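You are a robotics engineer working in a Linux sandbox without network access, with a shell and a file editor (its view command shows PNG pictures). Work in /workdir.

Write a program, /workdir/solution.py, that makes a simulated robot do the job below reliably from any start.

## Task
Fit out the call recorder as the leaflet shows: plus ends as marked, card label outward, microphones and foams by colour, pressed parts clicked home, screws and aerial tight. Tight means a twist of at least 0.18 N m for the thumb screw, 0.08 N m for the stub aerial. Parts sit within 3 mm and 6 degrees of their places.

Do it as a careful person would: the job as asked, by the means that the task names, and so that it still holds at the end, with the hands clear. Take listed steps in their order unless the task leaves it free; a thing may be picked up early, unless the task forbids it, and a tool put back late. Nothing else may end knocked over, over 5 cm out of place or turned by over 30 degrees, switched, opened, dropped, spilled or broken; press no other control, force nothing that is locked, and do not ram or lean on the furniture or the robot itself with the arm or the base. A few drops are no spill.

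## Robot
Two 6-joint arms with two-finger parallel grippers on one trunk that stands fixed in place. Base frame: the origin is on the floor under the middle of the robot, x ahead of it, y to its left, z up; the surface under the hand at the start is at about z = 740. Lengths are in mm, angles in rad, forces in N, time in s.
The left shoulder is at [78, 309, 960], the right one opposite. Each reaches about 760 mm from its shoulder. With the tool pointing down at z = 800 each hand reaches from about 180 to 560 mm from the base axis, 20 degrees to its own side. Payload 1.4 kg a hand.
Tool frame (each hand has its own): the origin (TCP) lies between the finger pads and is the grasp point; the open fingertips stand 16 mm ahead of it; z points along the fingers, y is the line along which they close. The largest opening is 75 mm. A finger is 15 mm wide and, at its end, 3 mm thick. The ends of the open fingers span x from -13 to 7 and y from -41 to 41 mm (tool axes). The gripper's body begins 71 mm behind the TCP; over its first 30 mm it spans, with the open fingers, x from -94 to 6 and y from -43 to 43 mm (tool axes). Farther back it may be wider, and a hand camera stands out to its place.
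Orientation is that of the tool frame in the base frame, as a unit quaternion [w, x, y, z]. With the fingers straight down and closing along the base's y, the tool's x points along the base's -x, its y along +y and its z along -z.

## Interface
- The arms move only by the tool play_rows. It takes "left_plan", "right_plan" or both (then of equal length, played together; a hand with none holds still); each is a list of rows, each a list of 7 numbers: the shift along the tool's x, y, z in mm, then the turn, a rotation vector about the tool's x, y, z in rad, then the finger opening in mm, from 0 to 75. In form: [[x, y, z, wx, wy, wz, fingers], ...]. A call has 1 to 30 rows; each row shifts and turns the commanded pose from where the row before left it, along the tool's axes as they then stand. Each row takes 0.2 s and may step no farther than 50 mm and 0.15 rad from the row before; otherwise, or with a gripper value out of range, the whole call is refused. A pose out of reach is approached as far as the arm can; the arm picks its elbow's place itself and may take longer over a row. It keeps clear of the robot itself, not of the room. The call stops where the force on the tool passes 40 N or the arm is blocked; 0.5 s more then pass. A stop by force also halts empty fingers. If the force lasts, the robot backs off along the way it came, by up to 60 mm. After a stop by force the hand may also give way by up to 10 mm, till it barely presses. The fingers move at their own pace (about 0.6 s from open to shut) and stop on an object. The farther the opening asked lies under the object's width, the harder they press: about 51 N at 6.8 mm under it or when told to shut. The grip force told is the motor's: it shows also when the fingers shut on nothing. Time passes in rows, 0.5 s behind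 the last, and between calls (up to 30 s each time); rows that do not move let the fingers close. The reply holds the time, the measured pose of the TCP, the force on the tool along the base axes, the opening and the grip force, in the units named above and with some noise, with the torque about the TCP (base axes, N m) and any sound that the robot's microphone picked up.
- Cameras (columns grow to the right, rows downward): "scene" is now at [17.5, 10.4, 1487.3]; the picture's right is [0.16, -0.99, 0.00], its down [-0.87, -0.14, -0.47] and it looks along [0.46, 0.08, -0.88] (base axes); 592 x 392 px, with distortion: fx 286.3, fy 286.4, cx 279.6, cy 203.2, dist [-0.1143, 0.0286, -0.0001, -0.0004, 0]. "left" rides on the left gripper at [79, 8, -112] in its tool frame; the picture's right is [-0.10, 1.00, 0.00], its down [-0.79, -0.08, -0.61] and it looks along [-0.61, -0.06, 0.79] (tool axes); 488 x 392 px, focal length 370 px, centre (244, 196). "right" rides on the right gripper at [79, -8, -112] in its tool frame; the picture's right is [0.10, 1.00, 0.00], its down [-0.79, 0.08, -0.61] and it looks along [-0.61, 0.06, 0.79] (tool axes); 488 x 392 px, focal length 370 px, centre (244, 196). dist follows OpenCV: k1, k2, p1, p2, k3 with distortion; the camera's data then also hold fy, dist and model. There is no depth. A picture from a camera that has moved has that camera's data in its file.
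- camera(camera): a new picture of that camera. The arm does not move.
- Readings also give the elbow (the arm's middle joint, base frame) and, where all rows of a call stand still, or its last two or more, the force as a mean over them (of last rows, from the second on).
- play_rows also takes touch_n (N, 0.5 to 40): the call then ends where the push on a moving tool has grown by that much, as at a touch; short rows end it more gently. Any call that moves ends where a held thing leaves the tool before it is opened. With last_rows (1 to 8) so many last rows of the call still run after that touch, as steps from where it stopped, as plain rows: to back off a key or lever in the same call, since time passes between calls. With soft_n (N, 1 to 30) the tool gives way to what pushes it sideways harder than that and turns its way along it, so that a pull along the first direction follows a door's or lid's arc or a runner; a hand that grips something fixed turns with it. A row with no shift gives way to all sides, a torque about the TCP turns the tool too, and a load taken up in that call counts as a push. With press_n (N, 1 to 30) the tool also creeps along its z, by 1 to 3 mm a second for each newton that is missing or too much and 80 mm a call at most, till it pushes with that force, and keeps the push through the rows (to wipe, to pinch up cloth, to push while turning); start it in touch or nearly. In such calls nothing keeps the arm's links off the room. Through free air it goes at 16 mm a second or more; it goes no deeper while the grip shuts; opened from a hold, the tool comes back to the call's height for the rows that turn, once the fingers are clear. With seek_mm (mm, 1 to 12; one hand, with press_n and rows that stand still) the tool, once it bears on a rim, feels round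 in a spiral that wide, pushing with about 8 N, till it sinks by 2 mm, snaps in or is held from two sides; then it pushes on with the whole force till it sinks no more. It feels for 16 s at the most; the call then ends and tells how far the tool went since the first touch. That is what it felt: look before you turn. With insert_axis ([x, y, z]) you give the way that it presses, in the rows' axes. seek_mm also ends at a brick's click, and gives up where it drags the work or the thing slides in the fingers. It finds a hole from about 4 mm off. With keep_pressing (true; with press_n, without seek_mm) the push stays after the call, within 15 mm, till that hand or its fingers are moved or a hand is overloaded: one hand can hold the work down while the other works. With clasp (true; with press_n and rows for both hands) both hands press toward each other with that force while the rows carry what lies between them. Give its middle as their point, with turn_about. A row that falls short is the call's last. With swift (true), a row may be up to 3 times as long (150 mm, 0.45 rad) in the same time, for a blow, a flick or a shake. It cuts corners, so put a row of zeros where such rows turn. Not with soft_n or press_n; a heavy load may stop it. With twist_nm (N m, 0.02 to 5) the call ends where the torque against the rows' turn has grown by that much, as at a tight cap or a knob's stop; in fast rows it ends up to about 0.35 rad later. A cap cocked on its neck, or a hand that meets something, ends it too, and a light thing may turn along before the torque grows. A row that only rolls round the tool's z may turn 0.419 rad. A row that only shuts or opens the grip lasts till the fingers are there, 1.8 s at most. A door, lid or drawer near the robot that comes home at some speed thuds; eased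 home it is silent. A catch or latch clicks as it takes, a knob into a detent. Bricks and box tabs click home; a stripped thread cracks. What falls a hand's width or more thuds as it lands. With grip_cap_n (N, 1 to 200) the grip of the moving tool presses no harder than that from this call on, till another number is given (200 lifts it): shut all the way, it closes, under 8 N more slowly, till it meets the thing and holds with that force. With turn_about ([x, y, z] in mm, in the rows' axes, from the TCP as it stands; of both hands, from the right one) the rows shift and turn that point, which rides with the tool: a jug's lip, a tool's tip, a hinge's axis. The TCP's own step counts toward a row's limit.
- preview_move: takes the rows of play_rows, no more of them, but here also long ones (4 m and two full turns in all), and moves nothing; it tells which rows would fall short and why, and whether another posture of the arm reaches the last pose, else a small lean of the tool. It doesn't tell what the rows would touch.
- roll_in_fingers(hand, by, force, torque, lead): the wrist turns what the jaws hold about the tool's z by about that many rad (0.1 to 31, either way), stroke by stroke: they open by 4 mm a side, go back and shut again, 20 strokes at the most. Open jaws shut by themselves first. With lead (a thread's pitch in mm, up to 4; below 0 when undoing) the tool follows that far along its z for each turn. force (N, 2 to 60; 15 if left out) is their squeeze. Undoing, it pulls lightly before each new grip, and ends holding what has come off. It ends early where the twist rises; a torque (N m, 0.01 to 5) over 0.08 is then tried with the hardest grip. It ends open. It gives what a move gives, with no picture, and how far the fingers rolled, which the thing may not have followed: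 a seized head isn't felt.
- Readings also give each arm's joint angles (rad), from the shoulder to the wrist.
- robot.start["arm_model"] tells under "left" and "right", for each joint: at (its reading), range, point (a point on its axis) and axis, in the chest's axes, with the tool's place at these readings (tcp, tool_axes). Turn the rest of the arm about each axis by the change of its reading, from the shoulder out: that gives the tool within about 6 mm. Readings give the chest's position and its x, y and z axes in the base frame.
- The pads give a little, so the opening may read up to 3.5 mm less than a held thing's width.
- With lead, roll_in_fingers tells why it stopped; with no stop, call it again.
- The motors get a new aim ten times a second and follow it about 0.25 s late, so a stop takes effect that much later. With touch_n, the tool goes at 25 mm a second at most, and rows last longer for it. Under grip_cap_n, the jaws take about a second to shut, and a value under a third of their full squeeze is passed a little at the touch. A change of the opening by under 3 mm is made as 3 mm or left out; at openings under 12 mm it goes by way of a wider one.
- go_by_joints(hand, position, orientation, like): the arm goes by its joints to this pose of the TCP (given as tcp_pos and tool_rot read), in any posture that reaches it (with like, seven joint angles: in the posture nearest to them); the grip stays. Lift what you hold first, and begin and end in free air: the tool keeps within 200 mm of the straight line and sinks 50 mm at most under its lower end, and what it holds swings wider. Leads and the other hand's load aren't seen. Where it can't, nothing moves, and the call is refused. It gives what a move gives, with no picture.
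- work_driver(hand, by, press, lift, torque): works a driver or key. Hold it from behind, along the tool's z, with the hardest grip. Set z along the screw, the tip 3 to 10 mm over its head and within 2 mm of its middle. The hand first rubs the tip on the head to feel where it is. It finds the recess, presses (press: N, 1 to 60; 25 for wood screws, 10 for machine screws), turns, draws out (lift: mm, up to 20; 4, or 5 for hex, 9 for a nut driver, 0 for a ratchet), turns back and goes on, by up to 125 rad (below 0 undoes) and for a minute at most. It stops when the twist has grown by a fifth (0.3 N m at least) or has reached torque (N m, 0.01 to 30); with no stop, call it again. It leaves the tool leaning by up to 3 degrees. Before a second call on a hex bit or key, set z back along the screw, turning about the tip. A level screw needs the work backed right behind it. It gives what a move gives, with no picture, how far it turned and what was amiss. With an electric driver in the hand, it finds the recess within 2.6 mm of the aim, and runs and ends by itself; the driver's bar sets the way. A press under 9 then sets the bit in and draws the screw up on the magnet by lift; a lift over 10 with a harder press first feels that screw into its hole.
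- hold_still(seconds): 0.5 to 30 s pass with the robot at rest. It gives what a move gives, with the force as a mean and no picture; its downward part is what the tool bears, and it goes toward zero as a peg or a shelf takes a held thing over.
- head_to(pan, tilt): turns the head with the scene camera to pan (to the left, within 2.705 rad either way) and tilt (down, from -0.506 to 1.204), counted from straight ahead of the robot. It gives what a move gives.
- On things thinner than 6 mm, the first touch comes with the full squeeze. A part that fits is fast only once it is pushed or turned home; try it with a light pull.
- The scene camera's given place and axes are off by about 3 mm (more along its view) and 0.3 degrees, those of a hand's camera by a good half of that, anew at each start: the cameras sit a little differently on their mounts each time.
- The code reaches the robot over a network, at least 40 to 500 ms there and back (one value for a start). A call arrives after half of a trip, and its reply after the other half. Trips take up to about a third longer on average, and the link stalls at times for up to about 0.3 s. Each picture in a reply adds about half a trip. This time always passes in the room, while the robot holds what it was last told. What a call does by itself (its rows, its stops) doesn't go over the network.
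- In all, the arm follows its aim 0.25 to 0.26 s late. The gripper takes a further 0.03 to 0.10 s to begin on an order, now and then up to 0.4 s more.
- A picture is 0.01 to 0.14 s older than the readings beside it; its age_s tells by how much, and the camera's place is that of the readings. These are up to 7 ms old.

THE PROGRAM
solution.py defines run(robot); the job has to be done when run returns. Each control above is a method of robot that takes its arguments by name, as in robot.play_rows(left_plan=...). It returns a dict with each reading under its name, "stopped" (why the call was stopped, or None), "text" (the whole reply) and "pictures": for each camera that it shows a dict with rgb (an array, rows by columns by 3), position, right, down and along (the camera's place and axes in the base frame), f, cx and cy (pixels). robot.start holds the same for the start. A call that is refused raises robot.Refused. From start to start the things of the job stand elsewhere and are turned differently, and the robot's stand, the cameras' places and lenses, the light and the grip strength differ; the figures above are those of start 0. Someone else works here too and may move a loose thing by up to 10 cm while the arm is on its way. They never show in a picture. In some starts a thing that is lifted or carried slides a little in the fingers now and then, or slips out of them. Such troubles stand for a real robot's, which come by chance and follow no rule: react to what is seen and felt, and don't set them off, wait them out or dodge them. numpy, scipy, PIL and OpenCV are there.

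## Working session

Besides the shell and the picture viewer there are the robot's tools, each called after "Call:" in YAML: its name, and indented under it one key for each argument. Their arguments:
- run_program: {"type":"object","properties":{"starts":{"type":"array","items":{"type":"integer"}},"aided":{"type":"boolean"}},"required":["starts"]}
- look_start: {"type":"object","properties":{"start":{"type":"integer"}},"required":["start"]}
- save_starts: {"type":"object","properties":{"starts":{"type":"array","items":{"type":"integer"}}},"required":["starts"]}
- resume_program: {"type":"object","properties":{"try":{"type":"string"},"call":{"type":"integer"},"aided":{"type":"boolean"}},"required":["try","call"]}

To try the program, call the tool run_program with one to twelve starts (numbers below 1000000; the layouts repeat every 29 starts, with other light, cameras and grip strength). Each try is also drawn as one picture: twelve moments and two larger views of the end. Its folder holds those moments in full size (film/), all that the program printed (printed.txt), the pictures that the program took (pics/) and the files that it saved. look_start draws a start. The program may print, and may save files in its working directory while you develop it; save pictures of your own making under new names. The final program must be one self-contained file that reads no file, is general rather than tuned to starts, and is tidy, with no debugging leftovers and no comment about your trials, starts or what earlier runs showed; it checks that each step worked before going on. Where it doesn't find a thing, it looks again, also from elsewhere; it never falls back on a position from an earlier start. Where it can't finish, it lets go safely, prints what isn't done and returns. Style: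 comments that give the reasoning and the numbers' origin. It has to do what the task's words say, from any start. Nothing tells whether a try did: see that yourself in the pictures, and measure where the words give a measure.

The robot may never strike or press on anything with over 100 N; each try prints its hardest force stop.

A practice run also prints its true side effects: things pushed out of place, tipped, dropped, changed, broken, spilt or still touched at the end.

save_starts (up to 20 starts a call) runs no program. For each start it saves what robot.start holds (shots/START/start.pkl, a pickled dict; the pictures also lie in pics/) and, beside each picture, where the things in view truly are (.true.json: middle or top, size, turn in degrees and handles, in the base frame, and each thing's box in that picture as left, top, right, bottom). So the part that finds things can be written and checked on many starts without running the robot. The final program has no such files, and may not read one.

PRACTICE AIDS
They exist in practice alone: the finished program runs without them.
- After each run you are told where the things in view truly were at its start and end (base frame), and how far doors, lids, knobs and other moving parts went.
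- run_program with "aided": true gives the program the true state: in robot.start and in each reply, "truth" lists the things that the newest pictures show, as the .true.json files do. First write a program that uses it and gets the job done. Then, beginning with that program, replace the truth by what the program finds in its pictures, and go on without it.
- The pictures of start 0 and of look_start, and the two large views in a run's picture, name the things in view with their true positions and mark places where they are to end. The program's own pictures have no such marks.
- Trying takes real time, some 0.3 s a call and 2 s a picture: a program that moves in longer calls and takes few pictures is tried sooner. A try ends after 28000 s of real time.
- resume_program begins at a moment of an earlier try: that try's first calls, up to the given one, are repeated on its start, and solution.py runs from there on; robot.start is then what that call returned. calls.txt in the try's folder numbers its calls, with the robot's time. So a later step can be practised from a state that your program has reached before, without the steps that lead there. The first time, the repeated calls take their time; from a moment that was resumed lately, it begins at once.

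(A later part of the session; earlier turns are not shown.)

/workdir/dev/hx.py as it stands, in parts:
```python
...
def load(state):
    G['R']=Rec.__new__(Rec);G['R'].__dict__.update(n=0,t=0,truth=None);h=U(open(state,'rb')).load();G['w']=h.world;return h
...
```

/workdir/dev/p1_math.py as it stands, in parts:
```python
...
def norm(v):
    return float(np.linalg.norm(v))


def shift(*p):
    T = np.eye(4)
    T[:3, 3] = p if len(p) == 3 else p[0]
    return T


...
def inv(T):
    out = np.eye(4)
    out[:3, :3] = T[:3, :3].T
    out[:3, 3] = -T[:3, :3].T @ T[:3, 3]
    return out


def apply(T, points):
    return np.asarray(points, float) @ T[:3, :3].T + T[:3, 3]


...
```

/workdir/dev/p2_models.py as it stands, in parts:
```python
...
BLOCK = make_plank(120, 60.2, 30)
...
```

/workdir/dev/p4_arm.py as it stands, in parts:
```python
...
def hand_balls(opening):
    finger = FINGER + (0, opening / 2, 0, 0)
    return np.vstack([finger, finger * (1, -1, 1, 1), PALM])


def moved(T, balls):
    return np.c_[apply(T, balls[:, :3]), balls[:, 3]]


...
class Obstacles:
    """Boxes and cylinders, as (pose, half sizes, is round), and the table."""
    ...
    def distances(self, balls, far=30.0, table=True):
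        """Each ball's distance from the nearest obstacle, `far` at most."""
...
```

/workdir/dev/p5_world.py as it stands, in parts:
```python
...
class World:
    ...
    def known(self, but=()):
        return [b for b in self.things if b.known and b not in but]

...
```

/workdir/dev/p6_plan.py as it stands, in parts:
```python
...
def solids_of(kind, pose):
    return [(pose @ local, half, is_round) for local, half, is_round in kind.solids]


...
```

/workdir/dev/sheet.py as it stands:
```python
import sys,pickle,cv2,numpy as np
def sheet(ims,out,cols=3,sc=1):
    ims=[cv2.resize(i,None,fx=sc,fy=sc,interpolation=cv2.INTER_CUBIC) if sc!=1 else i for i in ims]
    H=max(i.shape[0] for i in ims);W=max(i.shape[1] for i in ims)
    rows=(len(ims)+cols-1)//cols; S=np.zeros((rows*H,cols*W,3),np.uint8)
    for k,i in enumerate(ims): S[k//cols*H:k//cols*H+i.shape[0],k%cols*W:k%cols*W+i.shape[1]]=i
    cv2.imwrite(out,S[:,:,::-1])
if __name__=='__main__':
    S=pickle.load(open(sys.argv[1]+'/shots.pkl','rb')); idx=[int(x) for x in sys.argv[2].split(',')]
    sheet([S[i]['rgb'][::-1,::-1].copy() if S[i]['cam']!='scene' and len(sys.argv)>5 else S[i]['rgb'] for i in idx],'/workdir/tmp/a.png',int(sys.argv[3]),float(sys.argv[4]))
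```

```bash
cd /workdir; grep -v "trim \|     move" runs/018_start30/log.txt | cut -c1-260 | tail -70; ls runs/018_start*/state; tail -5 runs/018_start30/calls.txt
```

```text
[132 253] bear 21.33 [-0.7  -0.38 -4.12] [0.3, -0.1, 22.5] None None
[139 262] still? [-0.23  0.07 -0.16  0.03 -0.99  0.48]
[139 262] look left [('case', 0.69, np.float64(0.75)), ('red microphone', 0.48, np.float64(1.0))] ov/0139.jpg
[139 262] check red microphone True 2 True [ 0.48 -0.35  0.02] [365.0, 85.0, 801.0] yaw -104.0 tilt 0 [304.0, 1.0, 764.0] yaw -91.0 tilt 0
[139 262] advance yellow microphone
[139 262] relay yellow microphone right 13.8 [480.    -7.48 752.25] [-0.   -1.   -0.07]
[143 285] still? [-0.09  0.07  0.18 -0.51 -1.56 -0.19]
[143 285] look right [('yellow microphone', 0.68, np.float64(1.0))] ov/0143.jpg
[146 288] still? [ 0.    0.16 -0.08 -0.27  1.05  0.33]
[146 288] look right [('yellow microphone', 0.67, np.float64(0.99))] ov/0146.jpg
[149 293] at grip [ 0.6   0.52 -1.13 -0.01  0.01  0.  ]
[150 294] shut 19.6 59.3
[151 296] lifted [-0.07 -4.24  4.94  0.01  0.    0.  ]
[154 304] still? [ 0.08  0.15  0.26 -0.17  0.99 -3.2 ]
[154 304] look right [('yellow microphone', 0.76, np.float64(0.97))] ov/0154.jpg
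[156 308] down [ 0.84  2.37 -1.54 -0.01  0.01  0.  ] [-2.2, -0.7, 3.5]
[162 315] still? [-0.09  0.06 -0.1   0.01 -0.1  -0.12]
[162 315] look right [('yellow microphone', 0.71, np.float64(1.0))] ov/0162.jpg
[162 315] advance yellow microphone
[162 315] ===== yellow microphone yellow microphone right 6.1 [ 0.01  0.49 -0.87] [474.0, -44.0, 750.0] yaw -176.0 tilt 95
[166 327] still? [-0.13  0.01  0.02  0.16  0.27  1.  ]
[166 327] look right [('yellow microphone', 0.7, np.float64(1.0))] ov/0166.jpg
[169 330] still? [-0.08 -0.08  0.05 -0.09 -0.    0.08]
[169 330] look right [('yellow microphone', 0.66, np.float64(1.0))] ov/0169.jpg
[177 340] at grip [ 4.43  0.75 -9.54 -0.   -0.    0.  ]
[177 340] !! Trying again: the fingers did not get round the yellow microphone
[182 346] advance yellow microphone
[182 346] ===== yellow microphone yellow microphone right 7.2 [ 0.    0.49 -0.87] [474.0, -44.0, 750.0] yaw -176.0 tilt 95
[185 351] still? [-0.26  0.07  0.07 -0.24 -0.74  0.52]
[185 351] look right [('yellow microphone', 0.71, np.float64(1.0))] ov/0185.jpg
[189 355] still? [-0.15  0.05  0.16 -0.41  0.13 -0.06]
[189 355] look right [('yellow microphone', 0.65, np.float64(1.0))] ov/0189.jpg
[198 367] at grip [ 5.69  0.19 -8.58  0.01 -0.    0.01]
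[198 367] !! Trying again: the fingers did not get round the yellow microphone
[203 373] advance yellow microphone
[203 373] ===== yellow microphone yellow microphone right 7.4 [-0.3   0.56 -0.77] [474.0, -44.0, 750.0] yaw -176.0 tilt 95
[206 380] still? [ 0.4   0.24 -0.58 -0.56 -0.12 -2.6 ]
[208 381] still? [-0.12  0.07  0.09 -0.15  0.17  0.06]
[208 381] look right [('yellow microphone', 0.71, np.float64(1.0))] ov/0208.jpg
[212 385] still? [-0.07 -0.07  0.06  0.06  1.02  0.32]
[212 385] look right [('yellow microphone', 0.69, np.float64(1.0))] ov/0212.jpg
[216 391] at grip [ 0.43  1.13 -1.16 -0.   -0.01 -0.01]
[217 392] shut 14.8 59.0
[218 394] lifted [ 0.23 -2.87  5.28  0.01 -0.    0.01]
[218 394] advance yellow microphone
[221 402] still? [ 0.03  0.26  0.01 -0.89 -1.36  0.88]
[221 402] look right [('case', 0.88, np.float64(0.0)), ('yellow microphone', 0.75, np.float64(0.97))] ov/0221.jpg
[225 406] still? [ 0.05 -0.07  0.08  0.23  0.04 -0.1 ]
[225 406] look right [('case', 0.75, np.float64(0.07)), ('yellow microphone', 0.73, np.float64(0.96))] ov/0225.jpg
[225 406] in hand [-2.59  0.19  3.14  0.    0.05  0.  ] case:[2.2 0.7 1.4] yellow microphone:[ 5.7 -0.1  1.4]
[229 411] hop [ 0.09 -0.52] -> [ 0.34 -3.07  3.7 ] [0.7, 0.4, 2.1] [1.56 1.28]
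[230 412] glided [ 0.92 -2.39  0.6 ] [-2.8, 3.4, 8.3]
[236 419] still? [-0.17  0.17 -0.12 -0.3   0.31  1.74]
[236 419] look right [('case', 0.0, np.float64(0.0)), ('yellow microphone', 0.86, np.float64(0.5))] ov/0236.jpg
[236 419] check yellow microphone False 0 True [0.95 1.2  0.03] [363.0, -85.0, 802.0] yaw -138.0 tilt 0 [304.0, 1.0, 764.0] yaw -91.0 tilt 0
[236 419] advance yellow microphone
[239 427] still? [-0.1   0.13  0.3  -0.19 -0.08  0.01]
[239 427] look right [('yellow microphone', 0.57, np.float64(1.0))] ov/0239.jpg
[242 430] still? [ 0.03 -0.1   0.17  0.44  0.19  0.  ]
[242 430] look right [('yellow microphone', 0.57, np.float64(1.0))] ov/0242.jpg
[245 435] at grip [ 0.81  0.41  0.59 -0.    0.01 -0.  ]
[246 436] shut 19.6 59.4
[247 438] bear 5.33 [-0.41 -0.93 -0.48] [1.1, 0.1, 8.7] None None
[248 439] bear 10.67 [-0.46 -1.17 -0.95] [0.2, 0.0, 12.9] None None
[249 441] bear 16.0 [-0.6  -1.58 -1.26] [0.4, -0.7, 19.1] None None
[250 443]    >> heard: snap
[250 443] bear 21.33 [-1.57 -2.64 -2.73] [0.8, -0.7, 24.4] None None
[257 451] still? [-0.07  0.03 -0.16 -0.33 -0.19  0.08]
[257 451] look right [('case', 0.8, np.float64(0.25)), ('yellow microphone', 0.61, np.float64(1.0))] ov/0257.jpg
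[257 451] check yellow microphone True 2 True [0.48 0.43 0.01] [363.0, -85.0, 801.0] yaw -138.0 tilt 0 [304.0, 1.0, 764.0] yaw -91.0 tilt 0
runs/018_start30/state:
0064.pkl
0080.pkl
0116.pkl
0139.pkl
0162.pkl
0182.pkl
0203.pkl
0218.pkl
0236.pkl
0257.pkl

runs/018_start43/state:
0114.pkl
0136.pkl
0168.pkl
0184.pkl
0202.pkl
0223.pkl
0246.pkl
0273.pkl
0286.pkl
0309.pkl
0334.pkl

runs/018_start45/state:
0068.pkl
0080.pkl
0141.pkl
0165.pkl
0181.pkl
0204.pkl

runs/018_start55/state:
0059.pkl
0091.pkl
0094.pkl
0107.pkl
0124.pkl
0143.pkl
0163.pkl
0184.pkl
0204.pkl
253 446.2 s play_rows
254 448.2 s play_rows
255 449.6 s play_rows
256 449.7 s camera
257 450.9 s hold_still
```

```bash
cd /workdir/dev; cat p5_world.py
```

```text
from p4_arm import *

# ------------------------------------------------------------------- world
HEAD_TILT = 1.03        # with it the head's camera sees the table from edge to edge
RESTING = np.array([1, 1, 0.02, 0.001, 0.001, 0.012])       # scatter of a thing on a level top, for each mm sideways


class World:
    """What the robot believes of the room, and how it looks at it."""

    def __init__(self, robot):
        self.robot, self.belief = robot, Belief()
        self.arms = [Arm(robot, self.belief, name) for name in ("left", "right")]
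        self.head = Body(self.belief, "head")
        self.told_head = camera_pose(robot.start["pictures"]["scene"])
        self.head.put(self.told_head, np.repeat([3.5, 0.005], 3))
        self.table = self.spots = None      # two opposite corners, and points all over it
        self.gains = {}
        self.things = []
        # They are looked for in this order: large and plain things first.
        self.case, self.lid = self.add("case", CASE), self.add("lid", LID)
        self.board, self.block = self.add("board", BOARD), self.add("block", BLOCK)
        self.leaflet = self.add("leaflet", LEAFLET)
        self.foams = {c: self.add(c + " foam", kind) for c, kind in FOAMS.items()}
        self.microphones = {c: self.add(c + " microphone", kind) for c, kind in MICROPHONES.items()}
        self.cells = [self.add(f"cell {k + 1}", CELL) for k in range(4)]
        self.aerial = self.add("aerial", AERIAL)
        self.screws = [self.add(f"screw {k + 1}", SCREW) for k in range(2)]
        self.card, self.drier = self.add("card", CARD), self.add("drier", DRIER)
        for arm in self.arms:
            self.measure_mount(arm, robot.start["pictures"][arm.name])

    def add(self, name, kind):
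        self.things.append(Body(self.belief, name, kind))
        return self.things[-1]

    def known(self, but=()):
        return [b for b in self.things if b.known and b not in but]

    def items(self, but=()):
        return [(b.kind.mesh, b.pose) for b in self.known(but)]

    def other(self, arm):
        return self.arms[arm is self.arms[0]]

    def held(self, arm):
        return next((b for b in self.things if b.parent is arm), None)

    def inside(self, points):
        """How far points lie inside the table's edge."""
        return np.minimum(points[..., :2] - self.table[0], self.table[1] - points[..., :2]).min(-1)

    def ground(self, points, but=()):
        """The height of the top that lies under each point."""
        points = np.atleast_2d(points)
        z = np.full(len(points), TABLE)
        for b in self.known(but):
            for pose, half, _ in b.kind.solids if b.kind.big and b is not self.leaflet else ():
                if half[0] > 100 and half[1] > 15:
                    T = b.pose @ pose
                    over = (np.abs(apply(inv(T), points)[:, :2]) < half[:2]).all(1)
                    z[over] = np.maximum(z[over], T[2, 3] + half[2])
        return z

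    # ---------------------------------------------------------- pictures
    def measure_mount(self, arm, picture):
        """Finds the camera's place on the hand from the fingers' outlines. It
        differs from the mean by about 1 mm, 2 mm along the view, and 2 mrad."""
        rgb = picture["rgb"].astype(np.float32)
        rgb *= PAINTS[MAT] / np.percentile(rgb.reshape(-1, 3), 70, axis=0).astype(np.float32)
        view = View(rgb, picture["f"], (picture["cx"] - 0.5, picture["cy"] - 0.5), MOUNT[arm.name])
        items = [(FINGERS[s], shift(0, s * arm.width / 2, 0)) for s in (-1, 1)] + [(BODY, np.eye(4))]
        prior, x = np.diag(np.array([1, 1, 2.2, 0.0025, 0.0025, 0.0025]) ** -2.0), np.zeros(6)
        for reach, blur in ((12, 6), (8, 3), (6, 2), (4, 1.4), (3, 1), (3, 0.8)):
            view.pose, H, g = MOUNT[arm.name] @ nudge(x), prior.copy(), prior @ x
            for k in (0, 1):
                outline, local = Outline(view, items, k, most=300), inv(view.pose) @ items[k][1]
                outline.search(reach)
                now = outline.offsets(local)
                miss, weight = outline.match(now, blur)
                weight *= (np.linalg.norm(outline.step, axis=1) > 50) / (1 + blur ** 2)
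                J = np.array([(outline.offsets(inv(nudge(d)) @ local) - now) / d.sum() for d in STEPS]).T
                H, g = H + J.T @ (J * weight[:, None]), g + J.T @ (weight * miss)
            x -= np.linalg.solve(H, g)
        arm.mount = MOUNT[arm.name] @ nudge(x)

    def look(self, carrier):
        """A new picture from an arm or the head, taken at rest."""
        if carrier is self.head:
            return self.view(carrier, self.robot.camera(camera="scene")["pictures"]["scene"])
        for _ in range(3):      # the joints creep on for about a second
            before, picture = carrier.told, self.robot.camera(camera=carrier.name)["pictures"][carrier.name]
            carrier.take(self.robot.hold_still(seconds=0.5))
            log("still?", gap(before, carrier.told) * (1, 1, 1, 1e3, 1e3, 1e3))  # DEV
            if norm(gap(before, carrier.told)[:3]) < 0.5:
                break
        return self.view(carrier, picture)

    def view(self, carrier, picture):
        rgb, f = picture["rgb"].astype(np.float32), picture["f"]
        centre = np.array([picture["cx"], picture["cy"]]) - 0.5
        blind = np.zeros(rgb.shape[:2], np.uint8)
        if picture.get("dist") is not None:
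            K = np.array([[f, 0, centre[0]], [0, picture["fy"], centre[1]], [0, 0, 1]])
            centre = centre + 30        # room for the corners, which the lens draws in
            maps = cv2.initUndistortRectifyMap(K, np.array(picture["dist"], float), None, np.array(
                [[f, 0, centre[0]], [0, f, centre[1]], [0, 0, 1]]), (rgb.shape[1] + 60, rgb.shape[0] + 60), cv2.CV_32FC1)
            rgb = np.maximum(cv2.remap(rgb, *maps, cv2.INTER_CUBIC, borderMode=cv2.BORDER_REPLICATE), 0)
            blind = cv2.remap(blind, *maps, cv2.INTER_NEAREST, borderValue=1)
        if carrier is self.head:
            told = camera_pose(picture)
            self.head.local, self.told_head = self.head.local @ inv(self.told_head) @ told, told
        view = View(rgb, f, centre, None)
        view.carrier, view.blind = carrier, blind
        self.aim_view(view)
        for arm in self.arms:
            if arm is carrier:
                view.robot = [(FINGERS[s], inv(arm.mount) @ shift(0, s * arm.width / 2, 0)) for s in (-1, 1)]
                view.robot.append((BODY, inv(arm.mount)))
            else:
                balls = moved(inv(view.pose), arm.balls(arm.q, hand_balls(arm.width)))
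                for ball in balls[balls[:, 2] > 40]:
                    u, v = np.clip(view.pixels(ball[:3]), -9999, 9999).astype(int)
                    cv2.circle(blind, (int(u), int(v)), int((1.25 * ball[3] + 8) * f / ball[2]) + 1, 1, -1)
        self.balance(view)
        return view

    def aim_view(self, view):
        view.pose = self.head.pose if view.carrier is self.head else view.carrier.pose @ view.carrier.mount

    def balance(self, view):
        """Scales the colours so that the bare table looks like MAT, and marks where the table is."""
        h, w = view.blind.shape
        spots = view.at_height(np.stack(np.meshgrid(np.arange(w), np.arange(h)), -1), TABLE)[..., :2]
        if self.table is None:
            bare = (np.abs(spots - (500, 0)) < (230, 520)).all(-1)      # within the arms' reach there is table
        else:
            bare = view.table = self.inside(spots) > 0
        bare = bare & (view.blind == 0) & (Drawing(view, self.items()).owner == -1)
        if bare.sum() > 8000 or view.carrier not in self.gains:
            values = view.raw[bare if bare.sum() > 500 else view.blind == 0]
            level = values.sum(1)
            low, high = np.percentile(level, (40, 85))          # shadows and strays are left out
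            self.gains[view.carrier] = PAINTS[MAT] / np.median(values[(level >= low) & (level <= high)], 0)
        view.develop(self.gains[view.carrier])
        if self.table is None:
            like = (misfit(cv2.blur(view.rgb, (3, 3)), MAT) < 0.8) & (view.blind == 0)
            like &= (np.abs(spots - (550, 0)) < (420, 720)).all(-1)
            like = cv2.morphologyEx(like.astype(np.uint8), cv2.MORPH_OPEN, np.ones((7, 7), np.uint8))
            _, labels, stats, _ = cv2.connectedComponentsWithStats(like)
            self.table = np.percentile(spots[labels == 1 + stats[1:, 4].argmax()], (0.1, 99.9), axis=0)
            spots = np.mgrid[150:850:50, -700:701:50, TABLE:TABLE + 1].reshape(3, -1).T
            self.spots = spots[self.inside(spots) > 10]
            self.spots[:, 2] += 15
            self.balance(view)

    # ----------------------------------------------------------- measuring
    def doubt(self, view, body):
        """How the filter's errors move a body against a camera, and the covariance
        of that motion with what one look may be off by: some tenths of a pixel
        in an outline mislead most along the line of sight."""
        centre = body.centre
        A = body.motion(centre) - view.carrier.motion(centre)
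        ray = centre - view.pose[:3, 3]
        pixel_size = norm(ray) / view.f
        noise = np.diag(np.repeat([0.3 * pixel_size, (0.35 if body.kind.big else 0.7) * pixel_size / body.kind.size], 3) ** 2)
        noise[:3, :3] += np.outer(ray, ray) * ((0.6 if body.kind.big else 0.7) * pixel_size / body.kind.size) ** 2
        return A, A @ self.belief.cov @ A.T + noise

    def sight(self, view, body, moved_by=0.0, enough=0.33):
        """Measures a body in a view; it may have slid by `moved_by` mm. Returns
        the share of its outline that was found, or 0 if that wasn't enough."""
        self.aim_view(view)
        group = [body] + [b for b in self.known() if b.rides(body)]
        moving, others = [(b.kind.mesh, b.pose) for b in group], self.items(group)
        kept, best = self.belief.cov, None
        for slid in (0.0, moved_by) if moved_by else (0.0,):
            self.belief.cov = kept.copy()
            self.belief.loosen(body.slot, self.freedom(body) * slid)
            A, S = self.doubt(view, body)
            found = fit(view, moving, others, body.centre, S)
            if found and found[1] >= enough:
                x, support, H = found
                strain = x @ np.linalg.solve(S, x)
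                # The nearer explanation stands unless it is strained or fits clearly worse.
                score = support - 0.004 * strain - 0.06 * (slid > 0)
                if best is None or score > best[0]:
                    best = score, support, self.belief.cov, (A, S, x, np.linalg.inv(np.linalg.inv(S) + H))
                if support > 0.72 and strain < 15:
                    break
        self.belief.cov = kept if best is None else best[2]
        if best is not None:
            self.belief.update(*best[3])
            self.aim_view(view)
        return 0.0 if best is None else best[1]

    def shares(self, view):
        """How much of each known thing a view should show, 0 to 1; nothing of small things far off."""
        self.aim_view(view)
        things, owner, out = self.known(), Drawing(view, self.items()).owner, {}
        for body in things:
            local = apply(inv(view.pose) @ body.pose, body.kind.dots[0])
            uv = view.pixels(local)
            own = [k for k, b in enumerate(things) if b is body or b.rides(body)]
            out[body] = np.mean(((uv > 2) & (uv < view.size - 3)).all(1) & (local[:, 2] < (700 if body.kind.big else 480))
                                & (local[:, 2] > 40) & np.isin(pixel(owner, uv), own) & (pixel(view.blind, uv) == 0))
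        return out

    def review(self, view):
        """Measures all that a hand's view should show, and searches it for what is missing."""
        shares = self.shares(view)
        for body in self.known([self.leaflet]):
            if shares[body] > (0.25 if body.kind.big else 0.55) and not (body.fitted and not body.kind.big):
                if self.sight(view, body, 3 if body.sure else 6, 0.4 if body.kind.big else 0.33):
                    body.sure = True
                elif shares[body] > (0.6 if body.kind.big else 0.7) and not (body.fitted or isinstance(body.parent, Arm)):
                    self.lose(body)
        for body in self.search(view, [b for b in self.things if not b.known and not b.kind.big]):
            if self.shares(view)[body] > 0.55:
                body.known = body.sure = bool(self.sight(view, body, 3))
        local = apply(inv(view.pose), self.spots)
        uv, drawing = view.pixels(local), Drawing(view, self.items())
        seen = (((uv > 25) & (uv < view.size - 25)).all(1) & (local[:, 2] > 0) & (local[:, 2] < 480)
                & (pixel(drawing.near, uv) * (local[:, 2] - 25) < 1) & (pixel(view.blind, uv) == 0))
        for body in self.things:
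            body.unseen = body.unseen & ~seen

    def lose(self, body):
        """A thing isn't where it was thought to be; it may be anywhere."""
        log("lost", body.name)
        if body.sure or body.unseen is None:
            body.unseen = np.ones(len(self.spots), bool)
        body.local, body.parent = body.pose, None
        body.known = body.sure = False

    def freedom(self, body, held=False):
        """How a body may shift and turn, in its parent's axes, for each mm that it slides."""
        if held or isinstance(body.parent, Arm):
            return np.array([1, 0.05, 1, 0.003, 0.04, 0.01])        # flat pads hold it in their plane
        if body is self.leaflet:
            return np.array([2, 2, 0.5, 0.001, 0.004, 0.01])        # its stand isn't known exactly
        if body.kind.big:
            return RESTING * (1, 1, 1, 0.1, 0.1, 0.6)
        return np.array([1, 1, 0.15, 0.01, 0.01, 0.035])

    # ----------------------------------------------------------- searching
    def candidates(self, clues, body):
        """The likeliest ways for a body to rest in a view: [(score, mean, pose), ...]."""
        view, kind = clues.view, body.kind
        maps = clues.maps(kind)
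        radius = kind.size * view.f / max(view.pose[2, 3] - TABLE, 60) * 0.85
        heat = cv2.GaussianBlur(np.maximum(maps[0].max(0), 0), (0, 0), 0.3 * radius)
        v, u = np.nonzero((heat >= cv2.dilate(heat, np.ones((5, 5), np.uint8))) & (heat > 0.04))
        seeds = np.c_[u, v][np.argsort(-heat[v, u])]
        seeds = seeds[:5 if kind.big else 16]
        spread = square(9) * 0.65 * radius
        uv, seed = (seeds[:, None] + spread).reshape(-1, 2), np.repeat(np.arange(len(seeds)), len(spread))
        levels = [TABLE] if kind.big else np.unique(np.r_[TABLE, self.ground(view.at_height(uv, TABLE + 25), [body]).round(1)])
        found = {}
        for r, (tilt, height) in enumerate(kind.rests if len(uv) else ()):
            centres = np.vstack([view.at_height(uv, z + height) for z in levels])
            z = centres[:, 2] - height
            fits = kind.big | (np.abs(self.ground(centres, [body]) - z) < 0.2)
            if height < kind.length / 2 - 1 and not tilt:
                fits &= z > TABLE + 25          # sunk into a hole, which only the block and the case have
            centres, owner = centres[fits], np.tile(seed, len(levels))[fits]
            if body is self.leaflet:
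                yaws = [0.0]                    # it faces the robot
            else:
                yaws = np.arange(0, 2 * np.pi / max(kind.turns, 1), np.pi / 8) if tilt or kind.turns else [0.0]
            for yaw in yaws if len(centres) else ():
                total = clues.weigh(kind, maps, turn(yaw * Z) @ turn(tilt * Y), centres, 2)[0]
                for s in np.unique(owner):
                    k = np.where(owner == s, total, -np.inf).argmax()
                    key = (s, r, len(yaws) > 1 and int(yaw / np.pi * 2 + 0.01))
                    if key not in found or total[k] > found[key][0]:
                        found[key] = total[k], centres[k], yaw, tilt
        out = []
        for _, centre, yaw, tilt in sorted(found.values(), key=lambda f: -f[0])[:8]:
            for step in (1, 0.6, 0.35, 0.2, 0.1):
                centres = centre + np.c_[square(5) * kind.size * 0.2 * step, np.zeros(25)]
                tries = [(clues.weigh(kind, maps, turn(a * Z) @ turn(tilt * Y), centres), a)
                         for a in (yaw + step * np.array([0, -0.25, 0.25]) if tilt or kind.turns else [yaw])]
                (total, mean, _), yaw = max(tries, key=lambda t: t[0][0].max())
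                centre = centres[total.argmax()]
            # Where it is a close call, a thing that can stand is taken to stand.
            out.append((total.max() * (1 if tilt else 1.1), mean[total.argmax()], shift(centre) @ turn(yaw * Z) @ turn(tilt * Y) @ shift(-kind.middle)))
        return sorted(out, key=lambda c: -c[0])

    def search(self, view, bodies):
        """Looks for unknown bodies anywhere in a view. Parts resemble each other,
        so whichever explains most takes its place first. Returns those found."""
        if not bodies:
            return []
        self.aim_view(view)
        clues, found = Clues(view, self.items(), 1 if view.carrier is self.head else 4), []
        queue = [[np.inf, None, b] for b in bodies]
        while queue:
            # Large things come first and in their order, as the others lie on and behind them.
            entry = queue[0] if queue[0][2].kind.big else max(queue, key=lambda e: e[0])
            _, pose, body = entry
            if pose is None:
                score, mean, pose = (self.candidates(clues, body) or [(0, 0, None)])[0]
                for e in queue:
                    if e[2].kind is body.kind:
                        e[:2] = score, pose
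                if mean < (0.5 if body.kind.big else 0.12):
                    queue = [e for e in queue if e[2].kind is not body.kind]
                continue
            queue = [[score, None, b] for score, _, b in queue if b is not body]
            self.anchor(view, body, pose)
            if body.kind.big:
                self.sight(view, body, enough=0.25)
            if body is self.lid:
                self.read_lid(view)
            clues.explain(self.items(), view.window(body.kind.mesh, body.pose, 6))
            found.append(body)
        return found

    def read_lid(self, view):
        """Only its lettering tells the lid's sides apart. The bold line is on its -y side."""
        ink = []
        for y in (-34, 34):
            strip = apply(inv(view.pose) @ self.lid.pose, np.c_[square(40) * (70, 16) + (0, y), np.full(1600, 23)])
            grey = pixel(view.rgb.sum(-1), view.pixels(strip))
            ink.append(np.maximum(grey - np.median(grey), 0).mean())
        log("ink", ink)  # DEV
        if ink[1] > ink[0]:
            self.lid.local = self.lid.local @ turn(np.pi * Z)

    def anchor(self, view, body, pose):
        """Puts a body where a view shows it; sideways it shares that camera's errors."""
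        body.put(pose, np.zeros(6))
        A = view.carrier.motion(body.centre) * np.array([1, 1, 0, 0, 0, 1])[:, None]
        cov = self.belief.cov
        cov[body.slot] = A @ cov
        cov[:, body.slot] = cov @ A.T
        self.belief.loosen(body.slot, self.freedom(body) * (2 + 0.005 * norm(body.centre - view.pose[:3, 3])))
```

```bash
cd /workdir/dev; cat p6_plan.py; sed -n '/^\[162 /,/^\[182 /p' ../runs/018_start30/log.txt | cut -c1-200
```

```text
from p5_world import *

# ---------------------------------------------------------------- planning
# The trunk's platform and the head's mast, as the head's camera shows them.
TRUNK = [slab((-200, 170), (-420, 420), (0, 895)), drum(70, (895, 1500))]
HOVER = 45.0        # a hand comes and goes straight down and up over this height
FINGERTIP = np.array([1.0, 0, 16])


class Grip:
    """The tool's pose on a thing, the thing's width there, and what speaks against it."""

    def __init__(self, pose, width, cost=0.0, fits=True):
        self.pose, self.width, self.cost = pose, width, cost
        self.fits = fits        # whether the thing can be fitted in this grip, or only moved
        # A thing that points at the hand's camera hides its own tip.
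        self.cost += 6 * max(abs(unit(MOUNT["left"][:3, 3] * (1, 0, 1)) @ inv(pose)[:3, 2]) - 0.85, 0)


def grips(point, width, slants, depths=(7,), cost=0.0, across=(0,), fits=True):
    """Grips that close along y (turned by `across` about z) on a point, which then lies
    `depth` ahead of the TCP. The tool comes down -z, slanted about the closing line."""
    return [Grip(shift(point) @ turn(a * Z) @ turn(-np.radians(s) * Y) @ DOWN @ shift(1, 0, -d), width,
                 cost + 0.06 * (d - depths[0]), fits) for a in across for s in slants for d in depths]


def both(*degrees):
    return sorted({s * d for d in degrees for s in (-1, 1)})


STEEP, ANY = both(0, 15, 30, 40), both(0, 15, 30, 45, 55, 65, 75, 90, 110, 130)
FLIPS = (0, np.pi)
GRIPS = {
    CELL: grips((0, 0, 24), 25.4, both(90, 75, 105, 60, 120, 50, 130), (9, 12))
    + grips((0, 0, 38), 25.4, both(0, 25, 40), fits=False) + grips((0, 0, 10), 25.4, both(180, 155, 140), fits=False)
    + [Grip(shift(0, 0, 24) @ turn(s * HALF * X) @ DOWN @ shift(1, 0, -9), 49, 1.0, False) for s in (-1, 1)],
    CARD: grips((0, 0, 25), 2, STEEP, (10,), across=FLIPS),
    DRIER: grips((0, 0, 22), 18.7, STEEP, (9,)) + grips((0, 0, 18), 18.7, both(45, 50), (11,))
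    + grips((0, 0, 15), 18.7, both(65, 90, 115, 135), (11,), fits=False),
    SCREW: grips((0, 0, 39), 25.5, ANY, (8, 12)),
    AERIAL: grips((0, 0, 12), 20.8, ANY, (9, 12)),
    LID: grips((0, 0, 33), 14, both(0, 15), (10,), across=FLIPS)
    + [g for x in (-26, 0, 26) for g in grips((x, 0, 34), 14, both(30, 40, 47, 53), (10,), abs(x) / 30, FLIPS, False)]
    + grips((0, 0, 33), 70, STEEP, (10,), 1.5, (HALF, -HALF), False),
    CASE: [g for x in (-35, 35) for g in grips((x, 58.5, 28), 45, STEEP, (8,), across=FLIPS)]
    + [g for x in (-60, -20, 20, 60) for g in grips((x, -79.6, 20), 2.8, STEEP, (8,), 1.5, FLIPS)]
    + [g for x in (-113.6, 113.6) for y in (-55, 12) for g in grips((x, y, 20), 2.8, STEEP, (8,), 2.0, (HALF, -HALF))]}
for colour in SOCKETS:
    GRIPS[MICROPHONES[colour]] = grips((0, 0, 22), 20.2, ANY, (9, 12)) + grips((0, 0, 48), 15.6, ANY, (9, 12), 0.3)
    GRIPS[FOAMS[colour]] = grips((0, 0, 22), 31.8, ANY, (6,))


class Stance:
    """One way for an arm to be at a thing in a grip."""

    def __init__(self, arm, grip, tool, swivel, cost):
        self.arm, self.grip, self.tool, self.swivel, self.cost = arm, grip, tool, swivel, cost
        self.opening = 75
        # It comes and goes upward, as far as the fingers' plane allows.
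        self.up = unit(Z - tool[:3, 1] * tool[2, 1])

    def raised(self, height):
        return shift(self.up * height) @ self.tool


def solids_of(kind, pose):
    return [(pose @ local, half, is_round) for local, half, is_round in kind.solids]


def level(pose):
    """A round thing's pose, spun so that its y axis is level."""
    return pose if abs(pose[2, 2]) > 0.95 else frame(Z, pose[:3, 2], pose[:3, 3])


class Planner:
    """Chooses grips and ways that the arms can manage without touching anything."""

    def __init__(self, world):
        self.world = world
        self.tried = collections.Counter()      # by (body, arm, grip); a new try prefers another way

    def obstacles(self, but=(), arm=None, extra=()):
        """All that stands still; with `arm`, the other arm too."""
        solids = [solid for b in self.world.known(but) if not any(b.rides(a) for a in self.world.arms)
                  for solid in solids_of(b.kind, b.pose)]
        other = arm and self.world.other(arm)
        return Obstacles([*solids, *TRUNK, *extra], other and other.balls(other.q, self.riders(other)))

    def riders(self, arm):
        """The balls of a hand and of what it holds."""
        return np.vstack([hand_balls(max(arm.width, arm.grip))]
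                         + [moved(b.local, b.kind.balls) for b in self.world.things if b.parent is arm])

    def stances(self, arm, body, pose, grip, obstacles, placing=False, swivels=(0,), strict=True):
        """The ways to hold a body at `pose` in this grip, best first. A lying thing swivels
        into line as the fingers close on it. Plans are made with `strict` margins, so
        that they can still be carried out when things turn out to lie a little differently."""
        kind, out = body.kind, []
        margin, least, skew = (0.09, 1.2, 0.5) if strict else (0.04, -1.0, 0.65)
        count = kind.turns or 24
        pose = pose if kind.turns else level(pose)
        own = Obstacles(solids_of(kind, pose))
        pivot = apply(pose @ grip.pose, (-1, 0, 9))
        for swivel in swivels:
            there = about(pivot, np.r_[0, 0, 0, 0, 0, swivel]) @ pose
            if swivel and obstacles.clearance(moved(there, kind.balls) + (0, 0, 6, 0), table=False) < least - 0.7:
                continue
            for k in range(count):
                tool = there @ turn(2 * np.pi * k / count * Z) @ grip.pose
                if tool[2, 2] > -0.35 or abs(tool[2, 1]) > skew:
                    continue
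                stance = Stance(arm, grip, tool, swivel, grip.cost + 3 * abs(swivel) + 3 * abs(tool[2, 1]))
                low, high = arm.solve(tool, margin), arm.solve(stance.raised(HOVER), margin)
                if low is None or high is None or (strict and own.clearance(moved(tool, PALM), table=False) < 4):
                    continue
                costs = []
                for spare in 30 * abs(swivel) + np.array([20, 13, 7]):
                    opening = min(grip.width + spare, 75)
                    room = self.room(arm, stance, low, opening, obstacles)
                    if room > least:
                        costs.append((4 / max(room, 1) + max(1 - room, 0) + 8 / (opening - grip.width), opening))
                    if room > 5:
                        break
                if costs:
                    cost, stance.opening = min(costs)
                    stance.cost += cost + 0.12 / min(slack(low), slack(high), 0.5) + (2.5 if placing else 1) * (1 + tool[2, 2])
                    out.append(stance)
        return sorted(out, key=lambda s: s.cost)

    def room(self, arm, stance, q, opening, obstacles):
        """The least gap round a hand on its way to a stance, 8 mm at most. The
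        body and the links, whose shapes are rougher, need 4 mm more."""
        hand = hand_balls(opening)
        hand[-len(PALM):, 3] += 4
        room = min(obstacles.clearance(moved(stance.tool, hand), far=8), 8)
        if room > -1:
            balls = [moved(stance.raised(h), hand) for h in (8, 20, HOVER)] + [arm.balls(q, hand[:0])]
            room = min(room, obstacles.clearance(np.vstack(balls), far=8))
        return room

    def takes(self, body, pose=None, arms=None):
        """For each arm and grip, the best stance to take a body from where it lies."""
        pose = body.pose if pose is None else pose
        obstacles, best = self.obstacles([body]), {}
        lying = not body.kind.turns and abs(pose[2, 2]) < 0.5
        for swivels in ((0,), (-0.25, 0.25), (-0.5, 0.5))[:3 if lying else 1]:
            for arm in arms or self.world.arms:
                for grip in GRIPS[body.kind]:
                    if (arm, grip) not in best:
                        for stance in self.stances(arm, body, pose, grip, obstacles, swivels=swivels)[:1]:
                            stance.cost += self.tried[body, arm, grip]
                            best[arm, grip] = stance
        return best

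    def ways_out(self, body, obstacles):
        """Clear shifts on the table that bring a body nearer or give it more room, best first."""
        balls = moved(body.pose, body.kind.balls)

        def room(way):
            return obstacles.clearance(balls + np.r_[way, 0], far=20, table=False)

        def plight(way):
            far = min(norm((body.centre + way - arm.foot[:3, 3])[:2]) for arm in self.world.arms)
            return max(far - 610, 0) - (0.2 if body.kind.big else 2) * room(way) + 0.05 * norm(way)

        least, ways = min(room(np.zeros(3)) - 0.5, 6), []
        for heading in circle(1, 0):
            for way in heading * np.arange(8, 90, 8)[:, None]:
                if room(way) < least or self.world.inside(body.centre + way) < 60:
                    break
                ways.append(way)
        ways.sort(key=plight)
        return [w for k, w in enumerate(ways) if all(unit(w) @ unit(v) < 0.99 for v in ways[:k])][:5]

    def rake(self, body):
        """A stance of the shut fingertips behind a body or, where they can't get
        there, on top of it; and the way to draw them. None if there is none."""
        obstacles, own, hand = self.obstacles([body]), Obstacles(solids_of(body.kind, body.pose)), hand_balls(0)
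        heights = np.arange(apply(body.pose, body.kind.mesh.points)[:, 2].max() + 8, TABLE + 3, -2.0)
        behind, options = np.arange(-body.kind.size, min(body.kind.size, 40) + 40, 5.0), []
        for rank, way in enumerate(self.ways_out(body, obstacles)):
            tips = (body.centre * (1, 1, 0) - behind[:, None] * unit(way))[:, None] + heights[:, None] * Z
            for arm, tilt, spin in itertools.product(self.world.arms, (0, 0.4, 0.7, 0.9, 1.05, 1.2), both(0, HALF, 1.9)):
                radial = turn(np.arctan2(*(body.centre - arm.foot[:3, 3])[1::-1]) * Z)
                R = radial @ turn(-tilt * Y) @ turn(spin * Z) @ DOWN @ shift(-FINGERTIP)
                if arm.solve(shift(tips[0, -1]) @ R) is None:
                    continue
                # How far down the hand gets at each point, and how deep it then hooks behind something.
                balls = np.pad(tips, ((0, 0), (0, 0), (0, 1)))[:, :, None] + moved(R, hand)
                free = (own.distances(balls.reshape(-1, 4), far=2).reshape(balls.shape[:3]) > 0).all(-1)
                lowest = np.maximum(np.cumprod(free, 1).sum(1) - 1, 0)
                on = own.distances((balls[np.arange(len(behind)), lowest] - (0, 0, 3, 0)).reshape(-1, 4), far=2, table=False)
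                rest, on = heights[lowest], (on.reshape(len(behind), -1)[:, :len(FINGER) * 2] < 0).any(1)
                for k in range(3, len(behind)):
                    hook = rest[max(k - 8, 0):k].max() - rest[k]
                    if hook > 3 or (on[k - 3:k + 1].all() and rest[k - 3:k].min() >= rest[k]):
                        cost = 0.6 * rank - np.clip(hook, 0, 12) / 4 + 1.5 * tilt + 0.015 * behind[k] * (1 if hook > 3 else 0.3)
                        options.append((cost, arm, shift(tips[k, lowest[k]]) @ R, way + unit(way) * 12))
        for cost, arm, tool, way in sorted(options, key=lambda o: o[0]):
            stance = Stance(arm, None, tool, 0, cost)
            stance.up = Z
            poses = [shift(way * t + Z * h) @ tool for t in (0, 0.3, 0.6, 1) for h in (0, 20, HOVER)]
            if all(q is not None and obstacles.clearance(arm.balls(q, hand), far=4, table=False) > 2
                   for q in (arm.solve(T, 0.08) for T in poses)) and moved(tool, PALM)[:, 2:].dot((1, -1)).min() > TABLE + 6:
                return stance, way
        return None

    def route(self, arm, goal, room):
        """Joint angles to `goal` that keep `room` mm from everything; None if there is no way."""
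        start, obstacles, hand = arm.q, self.obstacles(arm=arm), self.riders(arm)

        def gap_at(q):
            return obstacles.clearance(arm.balls(q, hand), far=room + 1)

        def lifted(q, height, draw):
            T = arm.frames(q)[-1]
            inward = unit((arm.foot[:3, 3] - T[:3, 3]) * (1, 1, 0))
            up = arm.solve(shift(Z * height + inward * draw) @ T, 0.03) if height else q
            return np.clip(q - (0, height / 450, 0, 0, 0, 0), LOW + 0.05, HIGH - 0.05) if up is None else up

        # Near its ends the way may be as tight as the ends are.
        ends = [(q, min(gap_at(q) - 1.5, room)) for q in (start, goal)]
        for a, b, draw in ((0, 0, 0), (50, 0, 0), (0, 50, 0), (50, 50, 0), (110, 110, 0), (110, 110, 70), (190, 190, 70)):
            corners = [start, lifted(start, a, draw), lifted(goal, b, draw), goal]
            path = []
            for p, q in zip(corners, corners[1:]):
                n = int(np.ceil(np.abs((q - p) * (1.3, 1.3, 1.3, 1, 1, 0.5)).max() / 0.05))
                path += [p + (q - p) * (k + 1) / n for k in range(n)]
            if all(gap_at(q) >= min(least + 60 * norm(q - end) for end, least in ends + [(q, room)]) for q in path):
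                return path[::-2][::-1] or [goal]
        return None
[162 315] still? [-0.09  0.06 -0.1   0.01 -0.1  -0.12]
[162 315] look right [('yellow microphone', 0.71, np.float64(1.0))] ov/0162.jpg
[162 315] advance yellow microphone
[162 315] ===== yellow microphone yellow microphone right 6.1 [ 0.01  0.49 -0.87] [474.0, -44.0, 750.0] yaw -176.0 tilt 95
[166 327] still? [-0.13  0.01  0.02  0.16  0.27  1.  ]
[166 327] look right [('yellow microphone', 0.7, np.float64(1.0))] ov/0166.jpg
[169 330] still? [-0.08 -0.08  0.05 -0.09 -0.    0.08]
[169 330] look right [('yellow microphone', 0.66, np.float64(1.0))] ov/0169.jpg
[170 332]    trim [ 0.31  1.76  1.3   6.5  -1.98  2.54] [ 0. -0.  0.  0.  0.  0.]
[171 333]    trim [ -0.73   1.51 -10.4    5.72  -1.11   5.41] [ 0. -0.  0.  0.  0.  0.]
[171 333]      move [1 2 4 5 6] [  1.88  27.03 -28.1    5.69   3.14]
[172 334]    trim [ -0.66   1.49 -10.46   5.58  -0.63   5.34] [ 2.04  3.5   0.   -3.5   3.5   3.5 ]
[172 334]      move [1 2 4 5 6] [  1.85  27.2  -28.47   5.61   2.66]
[173 336]    trim [ -0.51   1.43 -10.46   5.09  -1.43   5.23] [ 4.13  7.    0.   -7.    5.22  4.91]
[173 336]      move [1 2 4 5 6] [  1.85  27.05 -28.88   4.92   2.72]
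[174 337]    trim [ -0.65   1.36 -10.4    4.82  -1.33   5.19] [  6.18  10.48   0.   -10.48   8.25   7.69]
[174 337]      move [1 2 4 5 6] [  1.82  26.77 -27.89   4.74   3.07]
[175 338]    trim [ -0.53   1.09 -10.5    4.78  -1.2    4.57] [  8.    13.98   0.   -13.97  11.36  10.67]
[175 338]      move [2 4 5 6] [ 28.07 -28.95   8.53   4.4 ]
[176 339]    trim [ -0.52   1.07 -10.49   4.62  -1.24   4.55] [  8.    17.47   0.   -17.47  14.85  13.93]
[176 339]      move [2 4 5 6] [ 28.01 -28.89   8.37   4.4 ]
[177 340]    trim [ -0.75   0.84 -10.46   3.76  -2.26   4.36] [  7.95  20.87   0.   -20.87  17.34  17.04]
[177 340] at grip [ 4.43  0.75 -9.54 -0.   -0.    0.  ]
[177 340] !! Trying again: the fingers did not get round the yellow microphone
[182 346] advance yellow microphone
```

```bash
cd /workdir; cat dev/ov.py; python dev/ov.py 018_start30 166,169,189,212 2 0.8; sed -n 168,180p runs/018_start30/calls.txt
```

```text
"""usage: ov.py run n1,n2,.. [cols] [scale] [crop x0,y0,x1,y1 in 2x px]"""
import sys,cv2,glob,os
from sheet import sheet
run=glob.glob('/workdir/runs/'+sys.argv[1]+'*')[0];ims=[]
have=[int(os.path.basename(p)[:4]) for p in glob.glob(run+'/ov/*.jpg')]
for n in sys.argv[2].split(','):
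    n=min(have,key=lambda k:abs(k-int(n)))
    im=cv2.imread(f'{run}/ov/{n:04d}.jpg')[:,:,::-1].copy()
    if len(sys.argv)>5: a,b,c,d=map(int,sys.argv[5].split(','));im=im[b:d,a:c].copy()
    cv2.putText(im,str(n),(4,22),0,.8,(255,255,255),2);ims.append(im)
sheet(ims,'/workdir/tmp/a.png',int(sys.argv[3]) if len(sys.argv)>3 else 3,float(sys.argv[4]) if len(sys.argv)>4 else .6)
168 328.7 s camera
169 329.9 s hold_still
170 331.6 s play_rows
171 333.2 s play_rows
172 334.4 s play_rows
173 335.6 s play_rows
174 336.8 s play_rows
175 338.1 s play_rows
176 339.3 s play_rows
177 340.5 s play_rows
178 341.6 s hold_still
179 342.4 s play_rows
180 343.5 s hold_still
```

View /workdir/tmp/a.png

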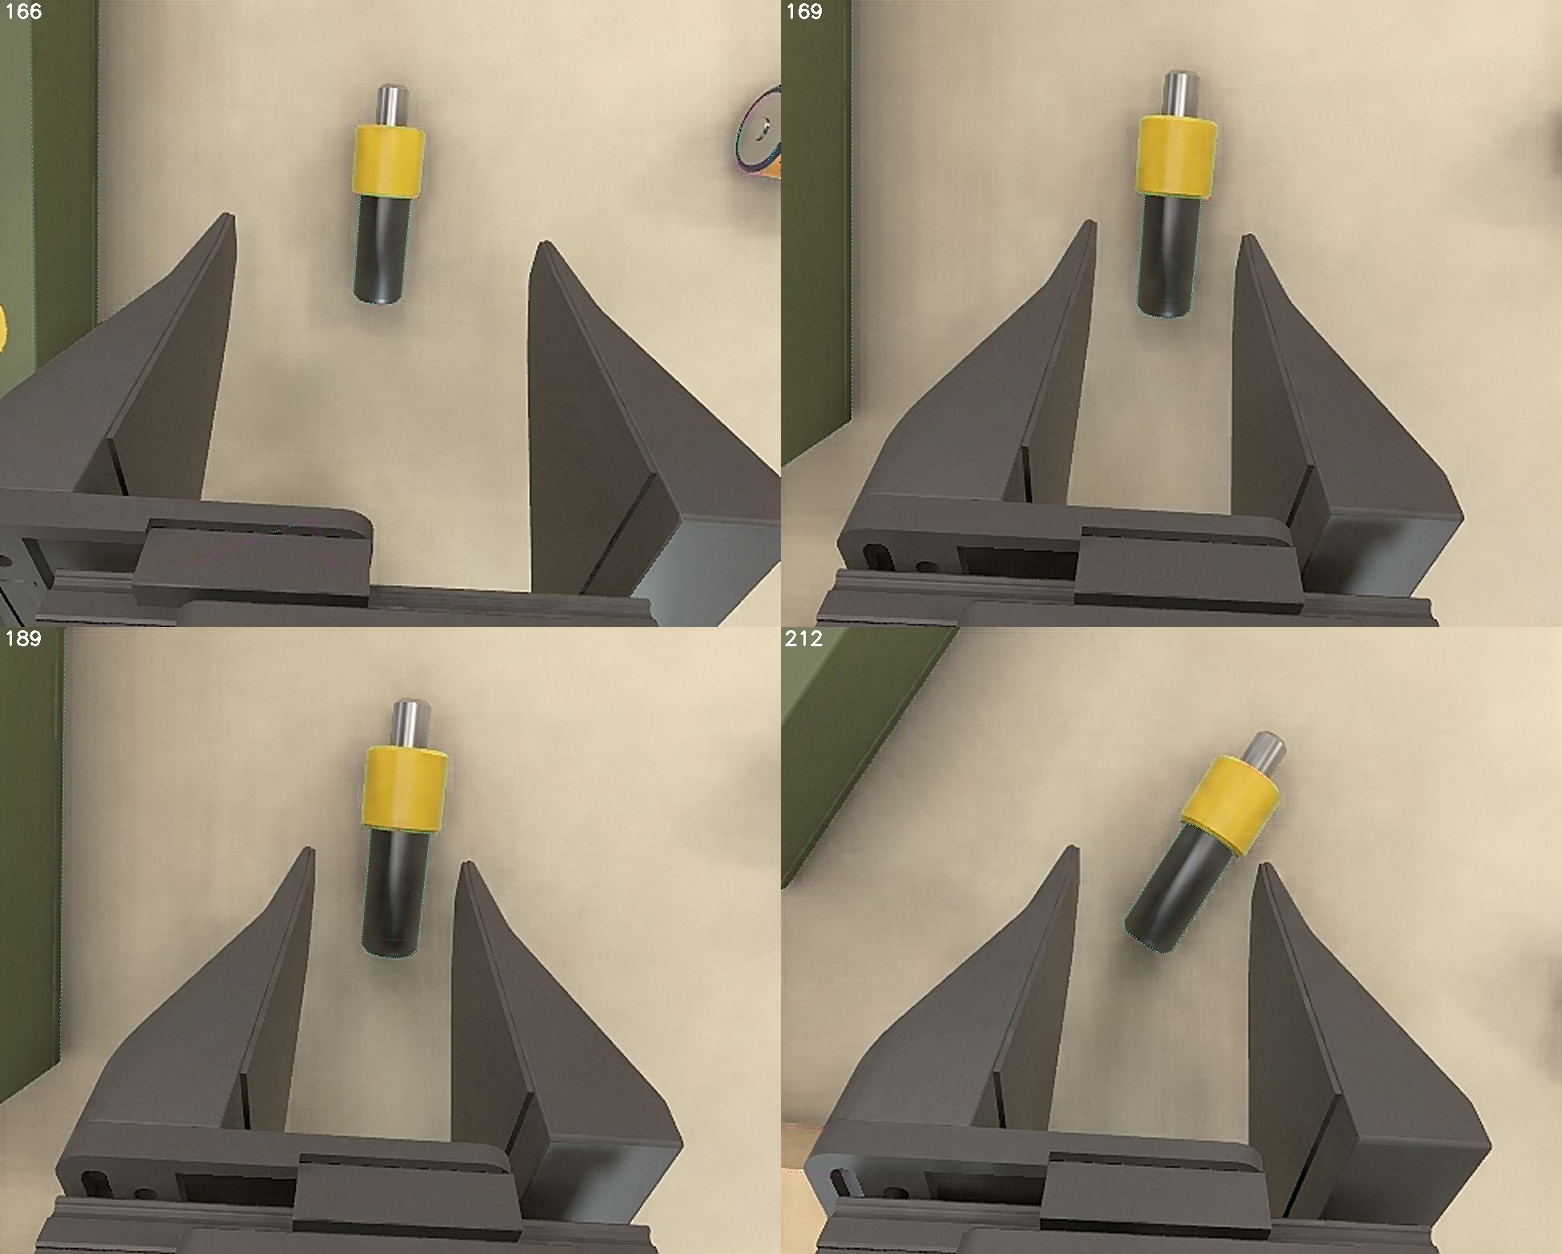

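```bash
cd /workdir/dev; cat > ../tmp/t20.py <<'E'
import sys; sys.path.insert(0,'/workdir/dev')
from hx import *
h=load('/workdir/runs/018_start30/state/0182.pkl');w=h.world
d=pickle.load(open('/workdir/runs/018_start30/ov/0169.pkl','rb'))
arm=w.arms[1]
tool=d['pose']@inv(arm.mount)
print(tool)
m=w.microphones['yellow']
T=shift(0,0,-25+11.5)@tool
print('blocked at',T[:3,3])
for b in w.known():
    o=Obstacles(solids_of(b.kind,b.pose))
    hb=hand_balls(40);dd=o.distances(moved(T,hb),far=60,table=False)
    if dd.min()<40: k=dd.argmin();print(b.name,dd.min(),hb[k],b.centre)
for n in ('red foam','block'):
    b=[x for x in w.things if x.name==n][0]
    P_=apply(inv(T)@b.pose,b.kind.mesh.points)
    print(n,P_[np.argsort(np.linalg.norm(P_-(-94,0,-100),axis=1))[:6]])
print(BLOCK.solids)
E
python ../tmp/t20.py; grep -n "BLOCK" p2_models.py
```

```text
[[  0.01   1.     0.   475.89]
 [  0.87  -0.01   0.49 -62.86]
 [  0.49  -0.01  -0.87 782.66]
 [  0.     0.     0.     1.  ]]
blocked at [475.89 -62.86 769.16]
block 13.16956389086995 [-64.05 -33.85 -60.    10.75] [ 456.28 -287.62  754.99]
red foam 35.59145518310154 [-90. -40. -97.   4.] [ 388.56 -219.32  788.5 ]
yellow microphone 11.584573268537714 [-4.4  21.54 14.8   1.51] [477.02 -41.37 750.46]
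red foam [[-119.02  -70.38 -100.92]
 [-119.02  -70.38 -100.92]
 [-119.02  -70.38 -100.92]
 [-119.02  -70.38 -100.92]
 [-115.69  -71.99  -99.03]
 [-115.69  -71.99  -99.03]]
block [[-78.63 -15.22 -45.29]
 [-78.63 -15.22 -45.29]
 [-78.63 -15.22 -45.29]
 [-93.37 -15.06 -19.17]
 [-93.37 -15.06 -19.17]
 [-93.37 -15.06 -19.17]]
[(array([[ 1.,  0.,  0.,  0.],
       [ 0.,  1.,  0.,  0.],
       [ 0.,  0.,  1., 15.],
       [ 0.,  0.,  0.,  1.]]), array([120. ,  60.2,  15. ]), False)]
145:BLOCK = make_plank(120, 60.2, 30)
```

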